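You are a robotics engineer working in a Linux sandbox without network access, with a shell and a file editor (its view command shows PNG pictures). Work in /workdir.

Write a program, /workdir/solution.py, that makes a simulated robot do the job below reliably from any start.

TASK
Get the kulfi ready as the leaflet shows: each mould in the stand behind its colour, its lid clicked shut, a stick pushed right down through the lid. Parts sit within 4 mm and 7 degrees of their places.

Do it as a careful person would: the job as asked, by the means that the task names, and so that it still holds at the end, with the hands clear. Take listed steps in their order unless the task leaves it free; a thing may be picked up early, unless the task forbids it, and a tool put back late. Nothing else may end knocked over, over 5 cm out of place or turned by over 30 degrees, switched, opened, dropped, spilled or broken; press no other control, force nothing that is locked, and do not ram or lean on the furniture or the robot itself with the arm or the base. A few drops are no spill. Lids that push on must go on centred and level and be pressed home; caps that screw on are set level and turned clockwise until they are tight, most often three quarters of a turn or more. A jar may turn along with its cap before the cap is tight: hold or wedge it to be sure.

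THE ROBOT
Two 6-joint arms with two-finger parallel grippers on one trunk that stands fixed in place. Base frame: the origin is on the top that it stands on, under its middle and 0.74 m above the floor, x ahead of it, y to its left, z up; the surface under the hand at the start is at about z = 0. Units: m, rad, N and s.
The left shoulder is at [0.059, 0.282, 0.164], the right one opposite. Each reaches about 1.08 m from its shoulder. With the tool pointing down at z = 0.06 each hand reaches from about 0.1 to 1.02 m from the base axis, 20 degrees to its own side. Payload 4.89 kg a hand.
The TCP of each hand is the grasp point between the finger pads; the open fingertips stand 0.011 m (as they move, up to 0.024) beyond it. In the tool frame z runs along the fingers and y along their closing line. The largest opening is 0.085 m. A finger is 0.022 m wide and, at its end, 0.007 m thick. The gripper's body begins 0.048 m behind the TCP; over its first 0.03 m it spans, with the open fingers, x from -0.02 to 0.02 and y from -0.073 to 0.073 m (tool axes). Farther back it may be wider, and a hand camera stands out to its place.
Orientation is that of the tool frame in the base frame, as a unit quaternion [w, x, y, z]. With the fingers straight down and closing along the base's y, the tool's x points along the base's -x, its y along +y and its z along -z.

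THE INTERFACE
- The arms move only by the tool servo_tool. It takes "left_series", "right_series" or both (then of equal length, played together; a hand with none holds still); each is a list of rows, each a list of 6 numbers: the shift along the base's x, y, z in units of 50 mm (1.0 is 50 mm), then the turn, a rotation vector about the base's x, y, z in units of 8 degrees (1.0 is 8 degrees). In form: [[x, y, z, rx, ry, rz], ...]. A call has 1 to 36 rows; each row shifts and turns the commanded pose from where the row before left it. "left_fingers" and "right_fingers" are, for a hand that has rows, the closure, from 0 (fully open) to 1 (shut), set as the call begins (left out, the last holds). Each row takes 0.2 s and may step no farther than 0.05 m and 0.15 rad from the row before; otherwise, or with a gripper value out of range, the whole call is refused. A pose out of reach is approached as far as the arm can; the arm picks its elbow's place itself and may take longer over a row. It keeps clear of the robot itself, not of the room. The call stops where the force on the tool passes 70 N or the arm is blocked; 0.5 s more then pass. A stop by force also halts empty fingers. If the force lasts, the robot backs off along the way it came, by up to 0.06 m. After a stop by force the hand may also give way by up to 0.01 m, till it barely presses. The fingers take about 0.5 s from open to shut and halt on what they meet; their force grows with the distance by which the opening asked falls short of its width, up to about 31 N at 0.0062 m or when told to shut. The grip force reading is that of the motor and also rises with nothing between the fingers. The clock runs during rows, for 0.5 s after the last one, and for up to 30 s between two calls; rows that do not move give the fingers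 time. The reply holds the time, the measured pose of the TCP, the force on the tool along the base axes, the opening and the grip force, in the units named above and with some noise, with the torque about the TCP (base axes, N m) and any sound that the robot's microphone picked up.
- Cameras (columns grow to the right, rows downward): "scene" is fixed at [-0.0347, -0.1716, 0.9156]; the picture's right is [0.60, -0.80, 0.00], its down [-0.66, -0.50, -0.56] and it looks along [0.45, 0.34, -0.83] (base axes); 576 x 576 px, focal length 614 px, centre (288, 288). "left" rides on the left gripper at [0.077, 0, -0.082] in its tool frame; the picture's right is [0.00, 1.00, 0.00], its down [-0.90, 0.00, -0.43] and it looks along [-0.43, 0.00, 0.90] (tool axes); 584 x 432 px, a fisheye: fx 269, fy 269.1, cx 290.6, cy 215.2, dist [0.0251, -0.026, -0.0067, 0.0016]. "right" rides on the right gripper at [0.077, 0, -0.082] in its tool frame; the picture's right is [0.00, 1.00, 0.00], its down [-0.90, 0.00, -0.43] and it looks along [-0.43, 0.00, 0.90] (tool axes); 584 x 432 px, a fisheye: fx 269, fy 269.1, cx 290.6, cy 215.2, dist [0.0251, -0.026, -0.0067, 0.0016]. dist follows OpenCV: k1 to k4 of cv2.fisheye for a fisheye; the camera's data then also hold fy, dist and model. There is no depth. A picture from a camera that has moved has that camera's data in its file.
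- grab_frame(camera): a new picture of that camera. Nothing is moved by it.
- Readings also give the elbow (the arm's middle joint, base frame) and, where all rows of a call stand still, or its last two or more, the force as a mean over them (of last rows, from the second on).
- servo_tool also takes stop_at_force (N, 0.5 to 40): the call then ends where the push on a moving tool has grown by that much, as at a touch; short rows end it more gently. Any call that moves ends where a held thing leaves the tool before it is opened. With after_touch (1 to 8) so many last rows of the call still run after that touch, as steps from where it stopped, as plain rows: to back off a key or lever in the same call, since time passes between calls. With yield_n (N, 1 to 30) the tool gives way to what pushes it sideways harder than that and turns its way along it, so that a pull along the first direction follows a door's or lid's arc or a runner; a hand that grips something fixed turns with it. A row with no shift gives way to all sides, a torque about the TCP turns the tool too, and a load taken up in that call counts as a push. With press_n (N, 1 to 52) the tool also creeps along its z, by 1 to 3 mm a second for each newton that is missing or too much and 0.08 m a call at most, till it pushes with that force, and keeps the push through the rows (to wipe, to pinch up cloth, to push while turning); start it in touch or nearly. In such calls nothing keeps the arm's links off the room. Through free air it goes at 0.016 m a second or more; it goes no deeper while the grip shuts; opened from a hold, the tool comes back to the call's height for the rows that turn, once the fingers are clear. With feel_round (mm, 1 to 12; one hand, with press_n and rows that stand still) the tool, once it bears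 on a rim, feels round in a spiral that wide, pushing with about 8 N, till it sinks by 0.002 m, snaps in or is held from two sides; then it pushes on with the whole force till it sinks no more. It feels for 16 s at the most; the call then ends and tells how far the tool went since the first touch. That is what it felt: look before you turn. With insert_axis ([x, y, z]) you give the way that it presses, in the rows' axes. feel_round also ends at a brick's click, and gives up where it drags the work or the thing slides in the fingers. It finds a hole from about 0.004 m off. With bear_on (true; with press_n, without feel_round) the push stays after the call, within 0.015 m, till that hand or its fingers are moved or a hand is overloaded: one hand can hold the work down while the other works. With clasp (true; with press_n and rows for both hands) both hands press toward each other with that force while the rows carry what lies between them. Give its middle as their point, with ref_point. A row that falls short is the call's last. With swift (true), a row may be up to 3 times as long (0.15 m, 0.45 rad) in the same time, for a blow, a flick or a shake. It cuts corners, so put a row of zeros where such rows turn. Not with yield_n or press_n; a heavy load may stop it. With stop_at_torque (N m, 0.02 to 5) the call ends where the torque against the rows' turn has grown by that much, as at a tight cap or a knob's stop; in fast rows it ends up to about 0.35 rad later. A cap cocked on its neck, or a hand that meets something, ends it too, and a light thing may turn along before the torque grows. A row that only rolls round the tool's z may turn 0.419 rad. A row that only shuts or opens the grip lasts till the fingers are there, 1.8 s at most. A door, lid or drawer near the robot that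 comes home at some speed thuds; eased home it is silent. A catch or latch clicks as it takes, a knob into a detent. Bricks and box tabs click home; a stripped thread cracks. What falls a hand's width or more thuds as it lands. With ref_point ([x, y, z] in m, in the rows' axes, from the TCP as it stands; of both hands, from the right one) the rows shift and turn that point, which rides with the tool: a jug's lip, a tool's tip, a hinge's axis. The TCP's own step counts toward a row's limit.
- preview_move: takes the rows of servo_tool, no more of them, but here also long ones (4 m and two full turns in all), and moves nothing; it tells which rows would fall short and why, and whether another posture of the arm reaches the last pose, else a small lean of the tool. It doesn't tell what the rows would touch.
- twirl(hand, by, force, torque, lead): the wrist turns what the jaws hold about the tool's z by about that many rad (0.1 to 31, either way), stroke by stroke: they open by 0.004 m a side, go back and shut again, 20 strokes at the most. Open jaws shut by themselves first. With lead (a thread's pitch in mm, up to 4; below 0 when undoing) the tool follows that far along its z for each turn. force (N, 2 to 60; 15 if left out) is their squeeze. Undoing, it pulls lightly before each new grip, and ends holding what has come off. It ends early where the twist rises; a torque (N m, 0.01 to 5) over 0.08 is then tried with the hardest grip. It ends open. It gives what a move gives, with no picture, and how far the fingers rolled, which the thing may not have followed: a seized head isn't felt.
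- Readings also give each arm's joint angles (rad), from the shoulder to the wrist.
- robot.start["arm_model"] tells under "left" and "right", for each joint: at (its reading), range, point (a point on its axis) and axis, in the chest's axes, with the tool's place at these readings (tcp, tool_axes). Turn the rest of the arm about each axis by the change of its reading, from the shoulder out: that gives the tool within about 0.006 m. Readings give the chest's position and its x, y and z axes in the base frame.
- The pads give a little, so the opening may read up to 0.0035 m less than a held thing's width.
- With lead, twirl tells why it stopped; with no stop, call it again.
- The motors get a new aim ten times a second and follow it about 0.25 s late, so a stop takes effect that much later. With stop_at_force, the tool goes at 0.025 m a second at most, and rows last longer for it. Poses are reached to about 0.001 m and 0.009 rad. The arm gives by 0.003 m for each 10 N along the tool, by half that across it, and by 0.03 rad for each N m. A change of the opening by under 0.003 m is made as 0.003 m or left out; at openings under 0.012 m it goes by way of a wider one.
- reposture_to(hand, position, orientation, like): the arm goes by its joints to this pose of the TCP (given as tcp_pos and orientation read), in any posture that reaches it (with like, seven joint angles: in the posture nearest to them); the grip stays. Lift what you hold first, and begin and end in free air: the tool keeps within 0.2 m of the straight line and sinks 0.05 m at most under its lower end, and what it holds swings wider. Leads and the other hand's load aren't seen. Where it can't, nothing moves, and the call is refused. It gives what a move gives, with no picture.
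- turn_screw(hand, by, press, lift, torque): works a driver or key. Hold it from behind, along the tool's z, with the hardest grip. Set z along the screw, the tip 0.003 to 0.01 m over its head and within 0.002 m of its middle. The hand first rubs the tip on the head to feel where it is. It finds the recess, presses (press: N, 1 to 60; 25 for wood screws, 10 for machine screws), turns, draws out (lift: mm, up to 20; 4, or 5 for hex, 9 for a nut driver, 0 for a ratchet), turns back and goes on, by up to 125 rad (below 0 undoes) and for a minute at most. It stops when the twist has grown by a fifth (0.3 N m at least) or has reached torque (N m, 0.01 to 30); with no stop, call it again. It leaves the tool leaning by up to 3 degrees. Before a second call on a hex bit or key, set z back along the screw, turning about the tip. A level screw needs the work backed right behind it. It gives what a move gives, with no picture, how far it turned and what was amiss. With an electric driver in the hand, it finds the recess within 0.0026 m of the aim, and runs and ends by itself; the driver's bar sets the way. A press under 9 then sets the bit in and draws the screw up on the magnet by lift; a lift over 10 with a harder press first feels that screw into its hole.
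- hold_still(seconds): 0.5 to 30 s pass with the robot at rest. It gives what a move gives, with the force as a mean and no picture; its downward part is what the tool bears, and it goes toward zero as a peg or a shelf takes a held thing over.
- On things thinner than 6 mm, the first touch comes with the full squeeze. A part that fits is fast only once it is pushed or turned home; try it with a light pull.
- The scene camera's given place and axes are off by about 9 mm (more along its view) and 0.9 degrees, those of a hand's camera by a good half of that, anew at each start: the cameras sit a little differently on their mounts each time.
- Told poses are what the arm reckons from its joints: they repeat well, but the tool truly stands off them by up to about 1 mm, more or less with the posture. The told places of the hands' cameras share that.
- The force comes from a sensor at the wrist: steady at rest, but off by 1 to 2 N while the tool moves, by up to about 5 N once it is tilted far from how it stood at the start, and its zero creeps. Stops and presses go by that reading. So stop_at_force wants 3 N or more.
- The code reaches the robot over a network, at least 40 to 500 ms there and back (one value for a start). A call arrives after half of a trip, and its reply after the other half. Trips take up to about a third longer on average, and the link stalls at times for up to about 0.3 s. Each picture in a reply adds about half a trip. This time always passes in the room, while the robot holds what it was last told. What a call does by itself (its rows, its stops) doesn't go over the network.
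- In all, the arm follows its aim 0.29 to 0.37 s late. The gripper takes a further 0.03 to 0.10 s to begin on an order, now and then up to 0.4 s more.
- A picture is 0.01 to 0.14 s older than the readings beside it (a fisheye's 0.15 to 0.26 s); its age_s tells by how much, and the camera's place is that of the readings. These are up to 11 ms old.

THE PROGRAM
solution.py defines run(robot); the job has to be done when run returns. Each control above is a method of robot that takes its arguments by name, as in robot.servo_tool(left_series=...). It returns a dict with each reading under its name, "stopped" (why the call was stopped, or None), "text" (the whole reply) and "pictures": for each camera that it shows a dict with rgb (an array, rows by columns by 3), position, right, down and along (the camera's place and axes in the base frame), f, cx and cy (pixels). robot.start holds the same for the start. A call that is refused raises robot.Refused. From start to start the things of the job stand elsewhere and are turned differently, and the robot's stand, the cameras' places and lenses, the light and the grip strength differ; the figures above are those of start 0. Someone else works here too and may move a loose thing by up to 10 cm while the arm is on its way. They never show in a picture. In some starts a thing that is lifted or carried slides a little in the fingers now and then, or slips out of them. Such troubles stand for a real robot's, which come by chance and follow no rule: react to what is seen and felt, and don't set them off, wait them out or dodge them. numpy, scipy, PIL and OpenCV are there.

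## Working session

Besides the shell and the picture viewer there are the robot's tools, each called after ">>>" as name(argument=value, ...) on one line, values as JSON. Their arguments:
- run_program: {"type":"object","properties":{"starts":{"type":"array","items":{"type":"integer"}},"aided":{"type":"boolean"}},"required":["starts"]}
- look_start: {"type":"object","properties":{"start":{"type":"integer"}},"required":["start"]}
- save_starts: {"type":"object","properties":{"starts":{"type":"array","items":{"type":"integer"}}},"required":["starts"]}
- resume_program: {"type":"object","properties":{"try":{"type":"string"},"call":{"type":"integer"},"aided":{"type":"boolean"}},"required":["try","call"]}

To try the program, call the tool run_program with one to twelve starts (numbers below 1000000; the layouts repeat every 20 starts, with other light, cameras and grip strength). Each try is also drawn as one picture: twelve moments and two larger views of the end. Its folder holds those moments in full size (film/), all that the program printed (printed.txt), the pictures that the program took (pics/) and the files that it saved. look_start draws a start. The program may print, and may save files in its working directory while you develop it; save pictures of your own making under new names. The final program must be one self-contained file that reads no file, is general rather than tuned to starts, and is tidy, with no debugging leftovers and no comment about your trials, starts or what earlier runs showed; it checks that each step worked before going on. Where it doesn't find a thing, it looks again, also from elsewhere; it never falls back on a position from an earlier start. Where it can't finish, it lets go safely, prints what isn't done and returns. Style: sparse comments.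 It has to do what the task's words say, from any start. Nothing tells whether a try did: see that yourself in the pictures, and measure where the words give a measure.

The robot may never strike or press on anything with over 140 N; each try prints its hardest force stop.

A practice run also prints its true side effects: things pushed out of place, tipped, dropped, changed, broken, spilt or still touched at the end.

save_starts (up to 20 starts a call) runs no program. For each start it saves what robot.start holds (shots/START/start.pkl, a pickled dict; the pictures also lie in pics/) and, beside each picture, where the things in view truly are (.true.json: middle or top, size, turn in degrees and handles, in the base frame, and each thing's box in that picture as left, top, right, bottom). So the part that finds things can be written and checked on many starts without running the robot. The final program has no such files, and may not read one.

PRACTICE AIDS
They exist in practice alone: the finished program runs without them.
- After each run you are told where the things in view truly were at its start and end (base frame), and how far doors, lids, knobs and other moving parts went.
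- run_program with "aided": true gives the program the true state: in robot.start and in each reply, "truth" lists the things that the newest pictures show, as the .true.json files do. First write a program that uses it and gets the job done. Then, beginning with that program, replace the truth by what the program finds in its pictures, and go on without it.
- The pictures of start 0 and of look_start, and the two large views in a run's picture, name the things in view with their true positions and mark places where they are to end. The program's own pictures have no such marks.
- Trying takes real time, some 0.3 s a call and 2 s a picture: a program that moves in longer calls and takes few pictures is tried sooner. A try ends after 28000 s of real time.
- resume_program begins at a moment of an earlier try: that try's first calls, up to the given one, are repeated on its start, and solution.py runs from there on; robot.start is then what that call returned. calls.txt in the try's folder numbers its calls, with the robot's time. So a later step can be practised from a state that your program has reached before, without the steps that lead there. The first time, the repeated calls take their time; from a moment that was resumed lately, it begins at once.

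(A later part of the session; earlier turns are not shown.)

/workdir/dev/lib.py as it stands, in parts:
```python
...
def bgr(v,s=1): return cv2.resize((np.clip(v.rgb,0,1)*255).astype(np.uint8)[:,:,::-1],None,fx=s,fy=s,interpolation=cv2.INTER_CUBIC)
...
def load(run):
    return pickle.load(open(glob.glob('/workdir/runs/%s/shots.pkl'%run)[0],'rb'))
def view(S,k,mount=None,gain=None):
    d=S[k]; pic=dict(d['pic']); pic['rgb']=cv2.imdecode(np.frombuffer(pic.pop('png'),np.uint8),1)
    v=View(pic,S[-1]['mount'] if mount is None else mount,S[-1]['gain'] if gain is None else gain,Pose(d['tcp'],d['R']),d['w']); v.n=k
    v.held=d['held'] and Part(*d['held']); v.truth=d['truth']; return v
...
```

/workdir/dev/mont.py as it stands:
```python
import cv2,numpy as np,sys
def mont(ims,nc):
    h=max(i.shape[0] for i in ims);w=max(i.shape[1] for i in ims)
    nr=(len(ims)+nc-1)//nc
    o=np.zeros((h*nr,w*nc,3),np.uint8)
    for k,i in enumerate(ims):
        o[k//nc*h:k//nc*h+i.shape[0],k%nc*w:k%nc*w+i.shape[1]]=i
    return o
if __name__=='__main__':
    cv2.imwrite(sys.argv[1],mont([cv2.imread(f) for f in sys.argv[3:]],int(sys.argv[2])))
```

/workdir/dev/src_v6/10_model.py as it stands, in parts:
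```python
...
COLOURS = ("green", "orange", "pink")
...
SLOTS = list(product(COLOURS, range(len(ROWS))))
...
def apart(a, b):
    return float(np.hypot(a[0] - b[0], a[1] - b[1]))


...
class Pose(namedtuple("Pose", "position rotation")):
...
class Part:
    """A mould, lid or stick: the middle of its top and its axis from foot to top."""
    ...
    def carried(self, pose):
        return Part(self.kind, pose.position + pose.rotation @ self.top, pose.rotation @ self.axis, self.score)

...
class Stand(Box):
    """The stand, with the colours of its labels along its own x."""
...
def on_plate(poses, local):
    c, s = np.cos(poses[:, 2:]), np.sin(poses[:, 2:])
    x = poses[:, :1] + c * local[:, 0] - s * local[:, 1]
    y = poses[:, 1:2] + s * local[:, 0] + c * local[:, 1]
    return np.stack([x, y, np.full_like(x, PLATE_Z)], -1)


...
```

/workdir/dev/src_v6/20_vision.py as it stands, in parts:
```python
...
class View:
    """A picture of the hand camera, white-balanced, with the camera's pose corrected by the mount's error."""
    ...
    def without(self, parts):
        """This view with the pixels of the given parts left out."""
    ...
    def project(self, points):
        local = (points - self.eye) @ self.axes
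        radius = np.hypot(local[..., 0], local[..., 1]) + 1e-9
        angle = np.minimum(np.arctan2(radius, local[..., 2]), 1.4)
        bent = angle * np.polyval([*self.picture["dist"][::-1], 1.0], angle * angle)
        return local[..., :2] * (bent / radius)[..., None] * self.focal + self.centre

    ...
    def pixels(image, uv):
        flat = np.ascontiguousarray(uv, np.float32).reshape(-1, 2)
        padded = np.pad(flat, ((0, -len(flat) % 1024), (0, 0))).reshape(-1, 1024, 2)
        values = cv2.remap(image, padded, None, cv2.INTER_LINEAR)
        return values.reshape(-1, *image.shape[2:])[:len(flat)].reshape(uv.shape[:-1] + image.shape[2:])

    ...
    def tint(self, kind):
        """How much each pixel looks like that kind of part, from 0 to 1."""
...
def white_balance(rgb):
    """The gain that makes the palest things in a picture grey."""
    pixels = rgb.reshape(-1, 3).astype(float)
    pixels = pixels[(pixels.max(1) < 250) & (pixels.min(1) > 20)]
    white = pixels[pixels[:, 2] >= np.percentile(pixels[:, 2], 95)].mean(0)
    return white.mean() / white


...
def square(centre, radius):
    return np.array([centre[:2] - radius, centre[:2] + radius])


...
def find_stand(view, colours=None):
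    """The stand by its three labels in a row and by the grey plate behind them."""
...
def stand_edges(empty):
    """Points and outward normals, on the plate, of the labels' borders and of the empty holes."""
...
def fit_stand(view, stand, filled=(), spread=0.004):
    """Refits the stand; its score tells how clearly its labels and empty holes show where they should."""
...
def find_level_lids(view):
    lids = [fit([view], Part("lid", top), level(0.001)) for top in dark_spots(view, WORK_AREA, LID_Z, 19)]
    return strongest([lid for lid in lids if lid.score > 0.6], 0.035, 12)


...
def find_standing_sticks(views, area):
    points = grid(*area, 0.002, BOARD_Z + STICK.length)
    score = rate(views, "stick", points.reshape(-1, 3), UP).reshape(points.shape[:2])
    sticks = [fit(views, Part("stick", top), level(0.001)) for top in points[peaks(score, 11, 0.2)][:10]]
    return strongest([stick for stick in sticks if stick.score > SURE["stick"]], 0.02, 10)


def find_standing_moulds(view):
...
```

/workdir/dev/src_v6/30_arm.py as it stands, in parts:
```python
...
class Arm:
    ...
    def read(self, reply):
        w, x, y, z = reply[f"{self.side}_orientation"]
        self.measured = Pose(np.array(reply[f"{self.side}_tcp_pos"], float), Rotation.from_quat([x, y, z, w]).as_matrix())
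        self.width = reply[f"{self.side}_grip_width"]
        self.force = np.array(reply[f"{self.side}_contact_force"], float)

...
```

View /workdir/dev/m1.png

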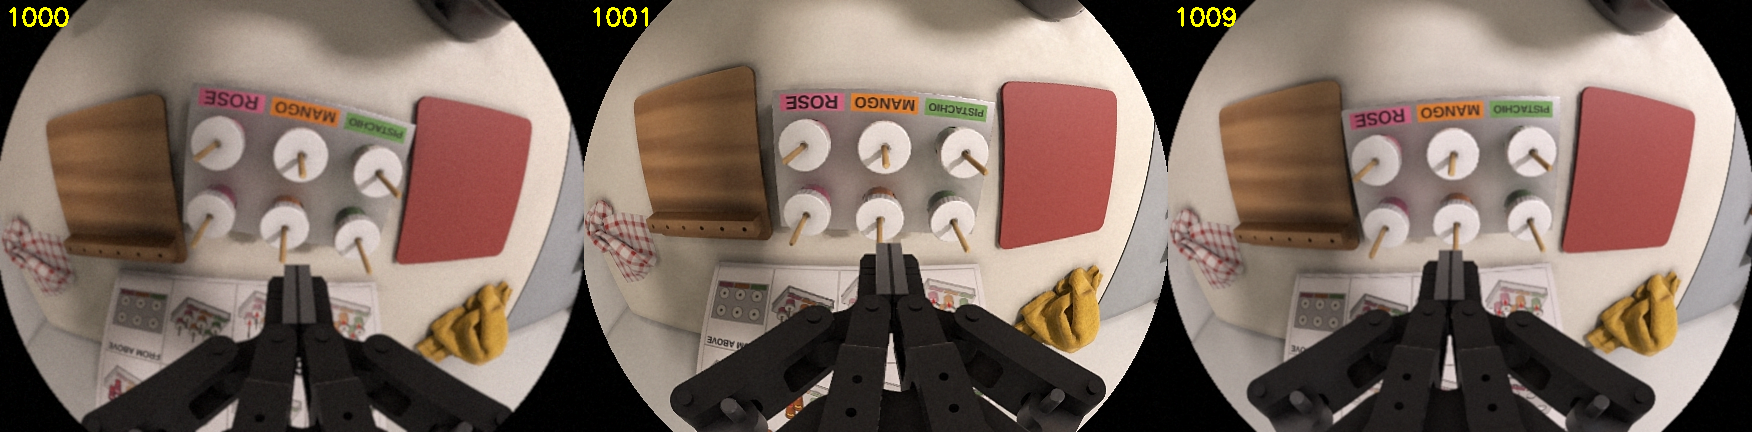

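```bash
cd /workdir && grep -n -A1 ">> seat_mould" runs/034_start1008/log.txt | cut -c1-200; grep -n "fit_stand" runs/034_start1008/log.txt | head -12 | cut -c1-200; dev/tr.sh 034_start1003 200 | head -14; dev/tr.sh 034_start1002 200 | head -70
```

```text
44:>> seat_mould [[orange, 0], V9, P[(285.5 132.1 78.7) lean0,0 tw-0]] call 40
45-    fit_stand [V9, Stand[297.1 175.6 165.2 s0.72]] -> Stand[297.5 176.0 165.3 s0.03] 
--
72:>> seat_mould [[orange, 1], V13, P[(304.0 201.3 78.7) lean0,0 tw0]] call 55
73-    fit_stand [V13, Stand[297.4 175.2 165.4 s0.76]] -> Stand[297.3 175.3 165.2 s0.12] 
--
100:>> seat_mould [[orange, 0], V17, P[(285.6 131.9 78.7) lean0,0 tw-0]] call 70
101-    fit_stand [V17, Stand[297.3 175.4 165.2 s0.51]] -> Stand[297.6 176.0 165.3 s0.00] 
--
125:>> seat_mould [[green, 0], V21, P[(358.6 112.8 78.6) lean0,0 tw0]] call 92
126-    fit_stand [V21, Stand[297.3 175.4 165.2 s0.51]] -> Stand[297.6 176.1 165.2 s0.13] 
--
154:>> seat_mould [[green, 1], V25, P[(377.0 182.1 78.6) lean0,0 tw0]] call 107
155-    fit_stand [V25, Stand[297.3 175.1 165.2 s0.59]] -> Stand[297.5 175.7 165.2 s0.23] 
--
183:>> seat_mould [[green, 0], V29, P[(358.8 113.0 78.6) lean0,0 tw0]] call 122
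184-    fit_stand [V29, Stand[297.5 175.6 165.3 s0.46]] -> Stand[297.7 176.2 165.2 s0.23] 
--
208:>> seat_mould [[pink, 0], V33, P[(213.8 151.1 78.2) lean0,0 tw-0]] call 144
209-    fit_stand [V33, Stand[297.5 175.6 165.3 s0.46]] -> Stand[297.6 175.9 165.2 s0.39] 
--
248:>> seat_mould [[pink, 1], V37, P[(232.3 221.1 78.4) lean0,15 tw0]] call 181
249-    fit_stand [V37, Stand[297.6 175.9 165.2 s0.39]] -> Stand[297.6 175.8 165.8 s0.11] 
--
283:>> seat_mould [[pink, 1], V41, P[(232.3 221.0 78.4) lean0,15 tw-0]] call 196
284-    fit_stand [V41, Stand[297.6 175.9 165.3 s0.42]] -> Stand[297.4 175.3 165.3 s0.00] 
--
308:>> seat_mould [[orange, 1], V45, P[(305.5 202.0 78.3) lean0,0 tw0]] call 218
309-    fit_stand [V45, Stand[297.6 175.9 165.3 s0.42]] -> Stand[297.3 175.4 165.1 s0.00] 
--
348:>> seat_mould [[green, 1], V49, P[(377.6 183.0 77.9) lean0,15 tw0]] call 255
349-    fit_stand [V49, Stand[297.6 175.9 165.3 s0.42]] -> Stand[297.2 176.1 164.7 s0.01] 
21:    fit_stand [V0, Stand[295.0 177.0 164.0 s0.85]] -> Stand[297.1 175.6 165.2 s0.72] 
45:    fit_stand [V9, Stand[297.1 175.6 165.2 s0.72]] -> Stand[297.5 176.0 165.3 s0.03] 
58:    fit_stand [V10, Stand[297.1 175.6 165.2 s0.72]] -> Stand[297.7 175.5 165.3 s0.39] 
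59:    fit_stand [V11, Stand[297.1 175.6 165.2 s0.72]] -> Stand[297.6 175.6 165.2 s0.71] 
60:    fit_stand [V12, Stand[297.1 175.6 165.2 s0.72]] -> Stand[297.4 175.2 165.4 s0.76] 
73:    fit_stand [V13, Stand[297.4 175.2 165.4 s0.76]] -> Stand[297.3 175.3 165.2 s0.12] 
86:    fit_stand [V14, Stand[297.4 175.2 165.4 s0.76]] -> Stand[297.3 175.4 165.2 s0.51] 
87:    fit_stand [V15, Stand[297.4 175.2 165.4 s0.76]] -> Stand[297.3 175.4 165.2 s0.00] 
88:    fit_stand [V16, Stand[297.4 175.2 165.4 s0.76]] -> Stand[297.8 175.4 165.3 s0.45] 
101:    fit_stand [V17, Stand[297.3 175.4 165.2 s0.51]] -> Stand[297.6 176.0 165.3 s0.00] 
126:    fit_stand [V21, Stand[297.3 175.4 165.2 s0.51]] -> Stand[297.6 176.1 165.2 s0.13] 
139:    fit_stand [V22, Stand[297.3 175.4 165.2 s0.51]] -> Stand[297.3 175.7 165.3 s0.23] 
184 == ADVANCE call 170 ('pink', 0) 111100  [12, 12, 12, 12, 12]
186 plan_grasp [pink[(315.3 360.3 83.0) L s0.56]] -> G[P[(315.3 360.3 79.2) tw-3] lean0 d4 gap62]
189 LOOK V23 P[(349.2 358.7 123.1) tw-3]  pink [0.268, 0.439, 0.028] t84 z[-0.006, 0.061]
190 fit [[V23], pink[(315.3 360.3 83.0) L s0.56]] -> pink[(320.7 359.4 83.0) L s0.18]
193 !!! the pink isn't where it was
204 find_parts  -> [pink[(203.0 432.0 83.0) L s0.58], pink[(251.3 469.8 34.3) t83/120 s0.62]] 3.4s
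207    survey  -> [V24, V25, V26] 9.2s
248 == ADVANCE call 222 ('pink', 0) 111101  [12, 12, 12, 12, 12]
274 plan_grasp [pink[(251.3 469.8 34.3) t83/120 s0.62]] -> G[P[(253.3 466.4 42.7) lean-1,17 tw-59] lean90 d4 gap62]
284 find_parts  -> [pink[(250.6 470.4 32.9) t84/121 s0.68]] 3.3s
285    survey  -> [V31, V32, V33] 3.5s
310 plan_grasp [pink[(250.6 470.4 32.9) t84/121 s0.68]] -> G[P[(252.7 467.0 42.3) lean-2,16 tw-58] lean90 d4 gap62]
313 LOOK V34 P[(259.4 435.8 93.6) lean-2,16 tw-58]  pink [0.268, 0.439, 0.028] t84 z[-0.006, 0.061]
314 fit_freely [[V31, V32, V33, V34], pink[(250.6 470.4 32.9) t84/121 s0.68]] -> pink[(250.5 470.4 33.0) t83/121 s0.68]
25 == ADVANCE call 23 ('orange', 0) 000000  [12, 12, 12, 12, 12]
27 plan_grasp [orange[(296.6 385.2 83.0) L s0.69]] -> G[P[(296.6 385.2 79.2) tw-1] lean0 d4 gap62]
30 LOOK V7 P[(331.3 384.5 122.9) tw-1]  orange [0.295, 0.388, 0.046] t0 z[0.009, 0.083]
31 fit [[V7], orange[(296.6 385.2 83.0) L s0.69]] -> orange[(295.7 387.1 83.0) L s0.72]
34 LOOK V8 P[(295.9 386.9 78.7) tw-1]  orange [0.295, 0.388, 0.046] t0 z[0.009, 0.083]
35 fit [[V7, V8], orange[(295.7 387.1 83.0) L s0.72]] -> orange[(295.2 387.0 83.0) L s0.66]
38 plan_placing [[orange, 0]] -> [P[(391.8 196.1 138.0) tw-0], P[(391.8 196.1 78.0) tw-0]]
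39 #36 t69 rows13  -> (347.5 283.7 152.5) w0.0 g28 F[-0.7, 0.7, -0.6] STOP 7 LOST; the comman
40 !!! STOP 7 LOST; the commanded pose is now the measured one
56 find_parts  -> [orange[(328.8 324.1 75.2) t24/-55 s0.72]] 4.4s
57 find_parts  -> [pink[(405.7 390.2 83.0) L s0.58]] 4.6s
59 find_parts  -> [stick[(284.4 123.0 34.1) t97/-92 s0.40], stick[(275.7 242.4 44.3) t89/89 s0.38]] 4.2s
61    survey  -> [V9, V10, V11] 26.6s
138 == ADVANCE call 115 ('pink', 1) 110010  [12, 11, 12, 12, 12]
140 plan_grasp [pink[(293.1 459.3 83.0) L s0.56]] -> G[P[(293.1 459.3 79.2) tw-1] lean0 d4 gap62]
143 LOOK V24 P[(328.1 458.3 123.7) tw-1]  pink [0.293, 0.464, 0.046] t0 z[0.009, 0.083]
144 fit [[V24], pink[(293.1 459.3 83.0) L s0.56]] -> pink[(293.9 462.2 83.0) L s0.70]
147 LOOK V25 P[(294.3 462.2 79.0) tw-1]  pink [0.293, 0.464, 0.046] t0 z[0.009, 0.083]
148 fit [[V24, V25], pink[(293.9 462.2 83.0) L s0.70]] -> pink[(293.7 462.2 83.0) L s0.62]
151 plan_placing [[pink, 1]] -> [P[(318.3 122.1 138.4) tw0], P[(318.3 122.1 78.4) tw0]]
152 #128 t230 rows18  -> (297.2 415.6 188.5) w0.0 g28 F[-0.5, 0.0, -0.2] STOP 6 LOST; the comman
153 !!! STOP 6 LOST; the commanded pose is now the measured one
165 find_parts  -> [orange[(401.6 541.5 83.0) L s0.65], orange[(313.4 324.9 78.5) t13/-94 s0.68]] 4.0s
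166 find_parts  -> [pink[(314.4 372.7 33.0) t85/-76 s0.71]] 3.7s
167 find_parts  -> [lid[(109.0 467.8 25.5) t88/18 s0.48]] 5.3s
169    survey  -> [V26, V27, V28] 16.7s
170 == ADVANCE call 140 ('orange', 1) 110010  [12, 11, 11, 12, 12]
172 plan_grasp [orange[(401.6 541.5 83.0) L s0.65]] -> G[P[(401.6 541.5 79.2) tw-1] lean0 d4 gap62]
175 LOOK V29 P[(436.1 541.7 123.3) tw-1]  orange [0.401, 0.543, 0.046] t0 z[0.009, 0.083]
176 fit [[V29], orange[(401.6 541.5 83.0) L s0.65]] -> orange[(401.8 541.1 83.0) L s0.74]
179 LOOK V30 P[(401.9 541.4 79.2) tw-1]  orange [0.401, 0.543, 0.046] t0 z[0.009, 0.083]
180 fit [[V29, V30], orange[(401.8 541.1 83.0) L s0.74]] -> orange[(400.9 541.6 83.0) L s0.70]
183 plan_placing [[orange, 1]] -> [P[(319.9 197.1 138.5) tw-0], P[(319.9 197.1 78.5) tw-0]]
184 #153 t287 rows18  -> (319.0 198.6 188.1) w0.0 g19 F[-1.3, -0.4, -0.3] STOP 14 LOST; the comma
185 !!! STOP 14 LOST; the commanded pose is now the measured one
200 find_parts  -> [orange[(391.5 174.0 54.1) t102/-92 s0.73], orange[(313.5 325.8 72.1) t39/-95 s0.71]] 4.3s
202 find_parts  -> [lid[(340.2 17.9 22.0) L s0.64], lid[(258.9 18.2 22.0) L s0.62]] 7.1s
207    survey  -> [V31, V32, V33] 20.7s
208 == ADVANCE call 165 ('pink', 1) 110010  [12, 10, 11, 12, 12]
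217 find_parts  -> [orange[(313.6 325.0 78.8) t17/-92 s0.69]] 4.2s
218 find_parts  -> [pink[(314.6 372.5 33.7) t85/-76 s0.70]] 4.2s
219 find_parts  -> [lid[(109.9 467.8 25.9) t82/26 s0.49]] 5.6s
221    survey  -> [V34, V35, V36] 17.9s
223 !!! no pink can be gripped
233 find_parts  -> [orange[(313.4 325.0 78.5) t16/-92 s0.72]] 4.1s
234 find_parts  -> [pink[(314.4 372.6 33.2) t85/-76 s0.70]] 4.2s
235 find_parts  -> [lid[(105.5 466.5 22.9) t133/-123 s0.50]] 5.5s
237    survey  -> [V37, V38, V39] 17.9s
238 == ADVANCE call 184 ('orange', 0) 110010  [12, 10, 10, 12, 12]
240 plan_grasp [orange[(391.5 174.0 54.1) t102/-92 s0.73]] -> G[P[(391.6 178.9 67.3) lean42,-2 tw88] lean60 d4 gap62] 5.9s
248 find_parts  -> [orange[(391.7 174.2 53.6) t103/-92 s0.68]] 4.0s
249    survey  -> [V40, V41, V42] 4.2s
250 plan_grasp [orange[(391.7 174.2 53.6) t103/-92 s0.68]] -> G[P[(391.8 179.1 66.7) lean43,-1 tw88] lean60 d4 gap62] 5.9s
253 LOOK V43 P[(392.2 230.5 124.1) lean43,-1 tw88]  orange [0.393, 0.212, 0.062] t103 z[0.026, 0.098]
254 fit_freely [[V40, V41, V42, V43], orange[(391.7 174.2 53.6) t103/-92 s0.68]] -> orange[(392.0 174.3 53.2) t104/-91 s0.60]
257 LOOK V44 P[(391.4 179.9 66.1) lean43,-1 tw88]  orange [0.393, 0.212, 0.062] t103 z[0.026, 0.098]
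258 fit_freely [[V40, V41, V42, V43, V44], orange[(392.0 174.3 53.2) t104/-91 s0.60]] -> orange[(391.6 174.4 53.3) t103/-92 s0.37]
261 plan_placing [[orange, 0]] -> None
262 plan_placing [[orange, 1]] -> [P[(312.5 185.8 134.0) lean52,-30 tw-120], P[(312.5 185.8 74.0) lean52,-30 tw-120]]
265 LOOK V45 P[(312.6 186.8 133.5) lean52,-30 tw-120] held orange[(13.3 0.0 7.2) t120/0] orange [0.319, 0.199, 0.104] t0 z[0.067, 0.141]
266 >> seat_mould [[orange, 1], V45, P[(312.5 185.8 74.0) lean52,-30 tw-120]] call 209
269 #212 t457 rows15 {'F': 5} -> (313.3 185.8 74.7) w42.2 g33 F[-0.1, -2.6, 1.7] TOUCH15
273 LOOK V46 P[(321.2 199.0 174.2) lean52,-30 tw-120]  orange [0.32, 0.198, 0.045] t0 z[0.008, 0.082]
274 fit [[V46], orange[(320.3 196.3 82.0) L]] -> orange[(319.5 194.8 82.0) L s0.78]
275 == ADVANCE call 217 ('orange', 0) 110110  [12, 12, 10, 12, 12]
277 plan_grasp [orange[(313.4 325.0 78.5) t16/-92 s0.72]] -> G[P[(313.5 326.1 74.8) lean16,-1 tw75] lean0 d4 gap62]
285 find_parts  -> [orange[(313.4 324.6 76.1) t17/-89 s0.69]] 3.8s
286    survey  -> [V47, V48, V49] 3.9s
287 plan_grasp [orange[(313.4 324.6 76.1) t17/-89 s0.69]] -> G[P[(313.4 325.8 72.4) lean17,0 tw90] lean0 d4 gap62]
290 LOOK V50 P[(313.4 369.3 122.8) lean17,-0 tw90]  orange [0.312, 0.337, 0.042] t18 z[-0.001, 0.085]
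```

```bash
cd /workdir && cat > dev/t30.py <<'E'
exec(open('/workdir/dev/lib.py').read())
S=load('034_start1008'); print(S[-1]['gain'])
ims=[]
for k in (0,9,13,15,17,45):
    v=view(S,k); st=Stand(S[k]['stand'] if S[k]['stand'] is not None else S[-1]['stand'],('green','orange','pink'))
    pts,n=stand_edges([])
    inside=v.project(on_plate(st.pose[None],(pts-0.002*n)[:108]))[0].reshape(3,-1,2)
    hsv=cv2.cvtColor(cv2.GaussianBlur(v.rgb,(0,0),0.7),cv2.COLOR_RGB2HSV)
    free=v.pixels(v.free,inside)
    print(k,[(np.median(v.pixels(hsv,uv),0).round(2).tolist(),round(float(v.pixels(v.tint(c),uv).mean()),2),round(float(f.mean()),2)) for uv,f,c in zip(inside,free,st.colours)])
    im=bgr(v); cv2.putText(im,'V%d'%k,(5,25),0,0.8,(0,255,255),2); ims.append(im)
cv2.imwrite('/workdir/dev/m1.png',np.vstack([np.hstack(ims[:3]),np.hstack(ims[3:])])); print('ok')
E
python3 dev/t30.py
```

```text
[0.99 1.01 1.  ]
0 [([98.97000122070312, 0.28999999165534973, 0.9300000071525574], 1.0, 1.0), ([40.099998474121094, 0.47999998927116394, 0.9599999785423279], 0.27, 1.0), ([321.07000732421875, 0.20999999344348907, 0.9399999976158142], 0.51, 1.0)]
9 [([18.260000228881836, 0.10000000149011612, 0.25], 0.39, 0.0), ([46.43000030517578, 0.5699999928474426, 0.9599999785423279], 0.15, 0.82), ([306.5799865722656, 0.20000000298023224, 0.9599999785423279], 0.28, 1.0)]
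13 [([31.209999084472656, 0.6399999856948853, 0.25], 0.0, 1.0), ([43.59000015258789, 0.6499999761581421, 0.9700000286102295], 0.45, 0.94), ([307.9100036621094, 0.23000000417232513, 0.9800000190734863], 0.3, 1.0)]
15 [([29.84000015258789, 0.6200000047683716, 0.5600000023841858], 0.0, 1.0), ([49.220001220703125, 0.5699999928474426, 0.9700000286102295], 0.04, 1.0), ([301.05999755859375, 0.18000000715255737, 0.9800000190734863], 0.2, 1.0)]
17 [([23.649999618530273, 0.10000000149011612, 0.25999999046325684], 0.37, 0.0), ([49.970001220703125, 0.5699999928474426, 0.9700000286102295], 0.09, 0.78), ([300.4200134277344, 0.1599999964237213, 0.9700000286102295], 0.2, 1.0)]
45 [([31.329999923706055, 0.6499999761581421, 0.2800000011920929], 0.0, 1.0), ([48.36000061035156, 0.6200000047683716, 0.9800000190734863], 0.26, 0.94), ([301.17999267578125, 0.20000000298023224, 0.9800000190734863], 0.28, 1.0)]
ok
```

View /workdir/dev/m1.png

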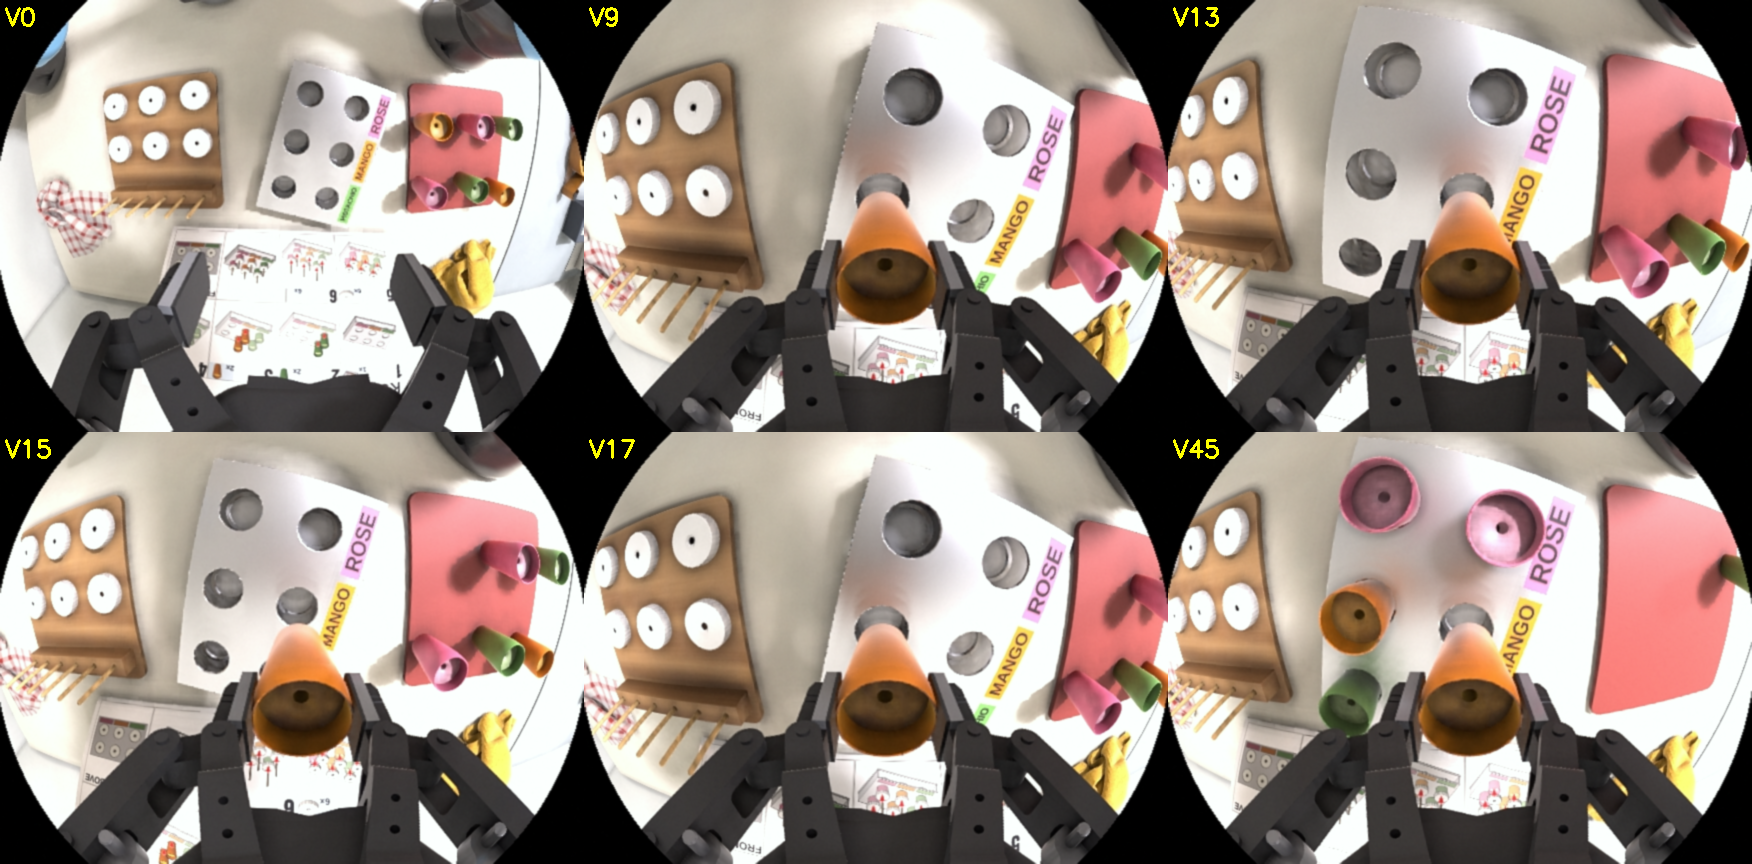

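>>> save_starts(starts=[2000,2001,2002,2003,2004,2005,2006,2007,2008,2009,2010,2011,2012,2013,2014,2015,2016,2017,2018,2019])

```text
shots/2000: start.pkl, pics/000_scene.true.json, pics/000_right.true.json, pics/000_left.true.json
shots/2001: start.pkl, pics/000_scene.true.json, pics/000_right.true.json, pics/000_left.true.json
shots/2002: start.pkl, pics/000_scene.true.json, pics/000_right.true.json, pics/000_left.true.json
shots/2003: start.pkl, pics/000_scene.true.json, pics/000_right.true.json, pics/000_left.true.json
shots/2004: start.pkl, pics/000_scene.true.json, pics/000_right.true.json, pics/000_left.true.json
shots/2005: start.pkl, pics/000_scene.true.json, pics/000_right.true.json, pics/000_left.true.json
shots/2006: start.pkl, pics/000_scene.true.json, pics/000_right.true.json, pics/000_left.true.json
shots/2007: start.pkl, pics/000_scene.true.json, pics/000_right.true.json, pics/000_left.true.json
shots/2008: start.pkl, pics/000_scene.true.json, pics/000_right.true.json, pics/000_left.true.json
shots/2009: start.pkl, pics/000_scene.true.json, pics/000_right.true.json, pics/000_left.true.json
shots/2010: start.pkl, pics/000_scene.true.json, pics/000_right.true.json, pics/000_left.true.json
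shots/2011: start.pkl, pics/000_scene.true.json, pics/000_right.true.json, pics/000_left.true.json
shots/2012: start.pkl, pics/000_scene.true.json, pics/000_right.true.json, pics/000_left.true.json
shots/2013: start.pkl, pics/000_scene.true.json, pics/000_right.true.json, pics/000_left.true.json
shots/2014: start.pkl, pics/000_scene.true.json, pics/000_right.true.json, pics/000_left.true.json
shots/2015: start.pkl, pics/000_scene.true.json, pics/000_right.true.json, pics/000_left.true.json
shots/2016: start.pkl, pics/000_scene.true.json, pics/000_right.true.json, pics/000_left.true.json
shots/2017: start.pkl, pics/000_scene.true.json, pics/000_right.true.json, pics/000_left.true.json
shots/2018: start.pkl, pics/000_scene.true.json, pics/000_right.true.json, pics/000_left.true.json
shots/2019: start.pkl, pics/000_scene.true.json, pics/000_right.true.json, pics/000_left.true.json
```

```bash
cd /workdir && cat > dev/light.py <<'E'
import cv2,numpy as np,glob,sys
def stats(f):
    im=cv2.imread(f).astype(np.float32)
    m=np.zeros(im.shape[:2],np.uint8); cv2.circle(m,(291,215),265,1,-1); m[250:]=0
    p=im[m>0]; g=im.mean(-1)
    noise=np.median(np.abs(g-cv2.GaussianBlur(g,(0,0),1.2))[m>0])
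    w=p[(p.max(1)<250)&(p.min(1)>20)]; w=w[w[:,0]>=np.percentile(w[:,0],95)].mean(0)
    return (p.max(1)>240).mean(), np.median(p.mean(1)), noise, w[2]/w[0], w[1]/np.sqrt(w[0]*w[2])
rows=[]
for f in glob.glob('/workdir/shots/*/pics/000_left.png')+glob.glob('/workdir/runs/*/pics/000_left.png'):
    n=f.split('/')[3].split('start')[-1]
    rows.append((int(n),*stats(f)))
rows=list({r[0]:r for r in rows}.values()); print(len(rows))
fmt=lambda r:'%d(clip %.2f med %.0f n%.1f rb%.2f g%.2f)'%r
for name,key in (('clip',lambda r:-r[1]),('dark',lambda r:r[2]),('noise',lambda r:-r[3]),('warm',lambda r:-r[4]),('cold',lambda r:r[4])):
    print(name,*[fmt(r) for r in sorted(rows,key=key)[:8 if name=='clip' else 4]])
print([fmt(r) for r in rows if r[0]==1008])
E
python3 dev/light.py
```

```text
96
clip 1008(clip 0.58 med 238 n0.8 rb1.03 g0.98) 34(clip 0.30 med 183 n1.1 rb1.08 g0.98) 8(clip 0.30 med 189 n1.1 rb1.06 g0.98) 314(clip 0.19 med 193 n1.2 rb1.09 g0.98) 65(clip 0.13 med 185 n1.6 rb0.97 g0.97) 2013(clip 0.12 med 141 n1.1 rb1.12 g0.97) 32(clip 0.12 med 167 n1.0 rb1.11 g0.98) 39(clip 0.11 med 181 n1.5 rb1.11 g0.98)
dark 207(clip 0.00 med 104 n1.8 rb1.07 g0.97) 2(clip 0.00 med 108 n0.9 rb1.11 g1.00) 33(clip 0.02 med 118 n1.5 rb1.13 g1.01) 41(clip 0.00 med 118 n0.8 rb1.19 g0.98)
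noise 206(clip 0.06 med 191 n2.2 rb1.08 g0.97) 19(clip 0.01 med 151 n2.1 rb1.16 g0.98) 7(clip 0.00 med 135 n2.1 rb1.08 g0.98) 2008(clip 0.02 med 153 n2.0 rb1.08 g0.98)
warm 62(clip 0.04 med 154 n1.1 rb1.28 g0.99) 12(clip 0.02 med 148 n1.2 rb1.27 g0.98) 305(clip 0.00 med 144 n1.2 rb1.24 g0.97) 2006(clip 0.00 med 123 n1.6 rb1.21 g0.98)
cold 17(clip 0.02 med 135 n1.6 rb0.93 g0.98) 65(clip 0.13 med 185 n1.6 rb0.97 g0.97) 13(clip 0.03 med 131 n0.9 rb0.97 g0.99) 60(clip 0.00 med 153 n1.2 rb0.98 g0.98)
['1008(clip 0.58 med 238 n0.8 rb1.03 g0.98)']
```

>>> save_starts(starts=[3008,3028,3048,3068,3088,3108,3128,3148,3168,3188,3014,3034,3054,3074,3094,3114,3134,3154,3174,3194])

```text
shots/3008: start.pkl, pics/000_scene.true.json, pics/000_right.true.json, pics/000_left.true.json
shots/3028: start.pkl, pics/000_scene.true.json, pics/000_right.true.json, pics/000_left.true.json
shots/3048: start.pkl, pics/000_scene.true.json, pics/000_right.true.json, pics/000_left.true.json
shots/3068: start.pkl, pics/000_scene.true.json, pics/000_right.true.json, pics/000_left.true.json
shots/3088: start.pkl, pics/000_scene.true.json, pics/000_right.true.json, pics/000_left.true.json
shots/3108: start.pkl, pics/000_scene.true.json, pics/000_right.true.json, pics/000_left.true.json
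shots/3128: start.pkl, pics/000_scene.true.json, pics/000_right.true.json, pics/000_left.true.json
shots/3148: start.pkl, pics/000_scene.true.json, pics/000_right.true.json, pics/000_left.true.json
shots/3168: start.pkl, pics/000_scene.true.json, pics/000_right.true.json, pics/000_left.true.json
shots/3188: start.pkl, pics/000_scene.true.json, pics/000_right.true.json, pics/000_left.true.json
shots/3014: start.pkl, pics/000_scene.true.json, pics/000_right.true.json, pics/000_left.true.json
shots/3034: start.pkl, pics/000_scene.true.json, pics/000_right.true.json, pics/000_left.true.json
shots/3054: start.pkl, pics/000_scene.true.json, pics/000_right.true.json, pics/000_left.true.json
shots/3074: start.pkl, pics/000_scene.true.json, pics/000_right.true.json, pics/000_left.true.json
shots/3094: start.pkl, pics/000_scene.true.json, pics/000_right.true.json, pics/000_left.true.json
shots/3114: start.pkl, pics/000_scene.true.json, pics/000_right.true.json, pics/000_left.true.json
shots/3134: start.pkl, pics/000_scene.true.json, pics/000_right.true.json, pics/000_left.true.json
shots/3154: start.pkl, pics/000_scene.true.json, pics/000_right.true.json, pics/000_left.true.json
shots/3174: start.pkl, pics/000_scene.true.json, pics/000_right.true.json, pics/000_left.true.json
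shots/3194: start.pkl, pics/000_scene.true.json, pics/000_right.true.json, pics/000_left.true.json
```

>>> save_starts(starts=[2020,2021,2022,2023,2024,2025,2026,2027,2028,2029,2030,2031,2032,2033,2034,2035,2036,2037,2038,2039])

```text
shots/2020: start.pkl, pics/000_scene.true.json, pics/000_right.true.json, pics/000_left.true.json
shots/2021: start.pkl, pics/000_scene.true.json, pics/000_right.true.json, pics/000_left.true.json
shots/2022: start.pkl, pics/000_scene.true.json, pics/000_right.true.json, pics/000_left.true.json
shots/2023: start.pkl, pics/000_scene.true.json, pics/000_right.true.json, pics/000_left.true.json
shots/2024: start.pkl, pics/000_scene.true.json, pics/000_right.true.json, pics/000_left.true.json
shots/2025: start.pkl, pics/000_scene.true.json, pics/000_right.true.json, pics/000_left.true.json
shots/2026: start.pkl, pics/000_scene.true.json, pics/000_right.true.json, pics/000_left.true.json
shots/2027: start.pkl, pics/000_scene.true.json, pics/000_right.true.json, pics/000_left.true.json
shots/2028: start.pkl, pics/000_scene.true.json, pics/000_right.true.json, pics/000_left.true.json
shots/2029: start.pkl, pics/000_scene.true.json, pics/000_right.true.json, pics/000_left.true.json
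shots/2030: start.pkl, pics/000_scene.true.json, pics/000_right.true.json, pics/000_left.true.json
shots/2031: start.pkl, pics/000_scene.true.json, pics/000_right.true.json, pics/000_left.true.json
shots/2032: start.pkl, pics/000_scene.true.json, pics/000_right.true.json, pics/000_left.true.json
shots/2033: start.pkl, pics/000_scene.true.json, pics/000_right.true.json, pics/000_left.true.json
shots/2034: start.pkl, pics/000_scene.true.json, pics/000_right.true.json, pics/000_left.true.json
shots/2035: start.pkl, pics/000_scene.true.json, pics/000_right.true.json, pics/000_left.true.json
shots/2036: start.pkl, pics/000_scene.true.json, pics/000_right.true.json, pics/000_left.true.json
shots/2037: start.pkl, pics/000_scene.true.json, pics/000_right.true.json, pics/000_left.true.json
shots/2038: start.pkl, pics/000_scene.true.json, pics/000_right.true.json, pics/000_left.true.json
shots/2039: start.pkl, pics/000_scene.true.json, pics/000_right.true.json, pics/000_left.true.json
```

```bash
cd /workdir && python3 dev/light.py
```

```text
136
clip 1008(clip 0.58 med 238 n0.8 rb1.03 g0.98) 3128(clip 0.34 med 195 n1.3 rb1.11 g0.99) 34(clip 0.30 med 183 n1.1 rb1.08 g0.98) 8(clip 0.30 med 189 n1.1 rb1.06 g0.98) 314(clip 0.19 med 193 n1.2 rb1.09 g0.98) 65(clip 0.13 med 185 n1.6 rb0.97 g0.97) 2013(clip 0.12 med 141 n1.1 rb1.12 g0.97) 32(clip 0.12 med 167 n1.0 rb1.11 g0.98)
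dark 207(clip 0.00 med 104 n1.8 rb1.07 g0.97) 2(clip 0.00 med 108 n0.9 rb1.11 g1.00) 33(clip 0.02 med 118 n1.5 rb1.13 g1.01) 41(clip 0.00 med 118 n0.8 rb1.19 g0.98)
noise 3068(clip 0.00 med 162 n2.2 rb1.07 g0.97) 206(clip 0.06 med 191 n2.2 rb1.08 g0.97) 3028(clip 0.02 med 154 n2.1 rb1.14 g0.99) 3174(clip 0.00 med 174 n2.1 rb1.05 g0.98)
warm 62(clip 0.04 med 154 n1.1 rb1.28 g0.99) 12(clip 0.02 med 148 n1.2 rb1.27 g0.98) 305(clip 0.00 med 144 n1.2 rb1.24 g0.97) 2006(clip 0.00 med 123 n1.6 rb1.21 g0.98)
cold 17(clip 0.02 med 135 n1.6 rb0.93 g0.98) 65(clip 0.13 med 185 n1.6 rb0.97 g0.97) 13(clip 0.03 med 131 n0.9 rb0.97 g0.99) 60(clip 0.00 med 153 n1.2 rb0.98 g0.98)
['1008(clip 0.58 med 238 n0.8 rb1.03 g0.98)']
```

```bash
cd /workdir && cat > dev/t31.py <<'E'
exec(open('/workdir/dev/lib.py').read())
def bright(S,k,g,cast=(1,1,1),mount=None,gain=None):
    d=S[k]; pic=dict(d['pic']); rgb=cv2.imdecode(np.frombuffer(pic.pop('png'),np.uint8),1)
    pic['rgb']=np.clip(rgb*g*np.array(cast),0,255).astype(np.uint8)
    gain=white_balance(pic['rgb']) if gain is None else gain
    v=View(pic,S[-1]['mount'],gain,Pose(d['tcp'],d['R']),d['w']); v.n=k; v.held=d['held'] and Part(*d['held']); return v,gain
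for run,gs in (('034_start1008',(1,1.15,1.3)),('030_start314',(1,1.3,1.5)),('030_start305',(1,1.5,1.8)),('029_start207',(1,0.6))):
    S=load(run); true=S[-1]['stand']
    for g in gs:
        v,gain=bright(S,0,g)
        st=fit_stand(v,find_stand(v)); lids=find_level_lids(v); moulds=find_standing_moulds(v)
        vs=[bright(S,k,g,gain=gain)[0] for k in (1,5,6)]
        l1=find_level_lids(vs[0])
        sticks=find_standing_sticks(vs,square(np.mean([l.top for l in l1],0),0.2)) if l1 else []
        near=[]
        for k in range(7,30):
            if S[k]['held'] and S[k]['held'][0] in COLOURS and S[k]['tcp'][2]<0.15:
                w=bright(S,k,g,gain=gain)[0]; filled=[s for s in SLOTS if S[k]['stage'][s]]
                near.append(fit_stand(w.without([w.held.carried(w.pose)]),Stand(true,st.colours),filled).score)
        print(run,g,'clip %.2f'%(v.picture['rgb'].max(-1)[:250,60:520]>240).mean(),gain,'stand %.2f off %.0f'%(st.score,1e3*apart(st.pose,true)),st.colours[0],'lids',len(lids),len(l1),np.round([min(l.score for l in l1)] if l1 else [],2),'moulds',np.round([m.score for m in moulds],2),'sticks',np.round([s.score for s in sticks],2),'near',np.round(near,2))
E
python3 - <<'E'
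exec(open('/workdir/dev/lib.py').read())
S=load('034_start1008'); v=view(S,9); r=v.picture['rgb'][:250,100:480]
for c in range(3): print(np.bincount(r[...,c].ravel(),minlength=256)[236:])
E
python3 dev/t31.py
```

```text
[  416   409   398   404   377   382   348   380   358   430   446   423   446   429   435   434   467  1085  4433 15976]
[  355   325   302   332   325   314   316   352   328   381   420   425   400   475   457   470   507  1010  3857 11241]
[  321   331   356   349   316   328   318   324   326   351   383   382   457   426   482   492   532   997  3771 11267]
034_start1008 1 clip 0.31 [0.99 1.01 1.  ] stand 0.72 off 0 green lids 6 6 [0.83] moulds [0.69 0.65 0.72 0.67 0.62 0.6 ] sticks [0.78 0.73 0.71 0.67 0.66 0.65] near [0.03 0.12 0.   0.13 0.23 0.23]
034_start1008 1.15 clip 0.46 [0.97 1.01 1.02] stand 0.26 off 1 green lids 4 6 [0.81] moulds [0.68 0.65 0.71 0.66 0.62 0.62] sticks [0.77 0.74 0.7  0.66 0.65 0.62] near [0.  0.  0.  0.1 0.1 0.1]
034_start1008 1.3 clip 0.63 [0.96 1.01 1.03] stand 0.24 off 301 orange lids 4 6 [0.79] moulds [0.67 0.66 0.7  0.65 0.62 0.57] sticks [0.74 0.73 0.7  0.65 0.58 0.51] near [0.09 0.05 0.1  0.06 0.13 0.05]
030_start314 1 clip 0.06 [0.95 1.01 1.04] stand 0.71 off 0 green lids 6 6 [0.81] moulds [0.71 0.64 0.74 0.71 0.56 0.55] sticks [0.87 0.77 0.72 0.71 0.66 0.66] near [0.72 0.68 0.68 0.66 0.7  0.61]
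030_start314 1.3 clip 0.38 [0.96 1.01 1.03] stand 0.71 off 0 green lids 6 6 [0.81] moulds [0.7  0.65 0.74 0.71 0.56 0.54] sticks [0.85 0.77 0.72 0.71 0.67 0.66] near [0.69 0.67 0.67 0.67 0.65 0.61]
030_start314 1.5 clip 0.54 [0.93 1.01 1.07] stand 0.64 off 0 green lids 4 6 [0.73] moulds [0.7  0.66 0.73 0.71 0.6  0.59] sticks [0.85 0.76 0.72 0.67 0.66 0.59] near [0.51 0.66 0.66 0.67 0.38 0.6 ]
030_start305 1 clip 0.00 [0.89 1.02 1.12] stand 0.72 off 1 green lids 6 6 [0.8] moulds [0.7  0.63 0.74 0.68 0.57 0.56] sticks [0.77 0.67 0.67 0.64 0.62 0.61] near [0.71 0.68 0.69 0.65 0.69 0.63]
030_start305 1.5 clip 0.32 [0.91 1.02 1.09] stand 0.72 off 1 green lids 4 6 [0.8] moulds [0.7  0.64 0.75 0.7  0.55 0.54] sticks [0.68 0.68 0.64 0.62 0.62 0.49] near [0.7  0.69 0.7  0.66 0.64 0.63]
030_start305 1.8 clip 0.50 [0.88 1.02 1.13] stand 0.72 off 1 green lids 0 4 [0.81] moulds [0.7  0.65 0.74 0.69 0.59 0.58] sticks [0.73 0.68 0.63 0.62 0.6  0.59] near [0.47 0.69 0.7  0.67 0.35 0.61]
029_start207 1 clip 0.00 [0.96 1.01 1.03] stand 0.72 off 1 green lids 6 6 [0.81] moulds [0.69 0.62 0.74 0.67 0.66 0.6 ] sticks [0.8  0.74 0.72 0.7  0.67 0.54] near [0.72 0.7  0.7  0.64]
029_start207 0.6 clip 0.00 [0.96 1.01 1.03] stand 0.70 off 1 green lids 6 6 [0.73] moulds [0.67 0.6  0.72 0.65 0.64 0.57] sticks [0.78 0.73 0.72 0.67 0.64 0.52] near [0.69 0.68 0.67 0.61]
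```

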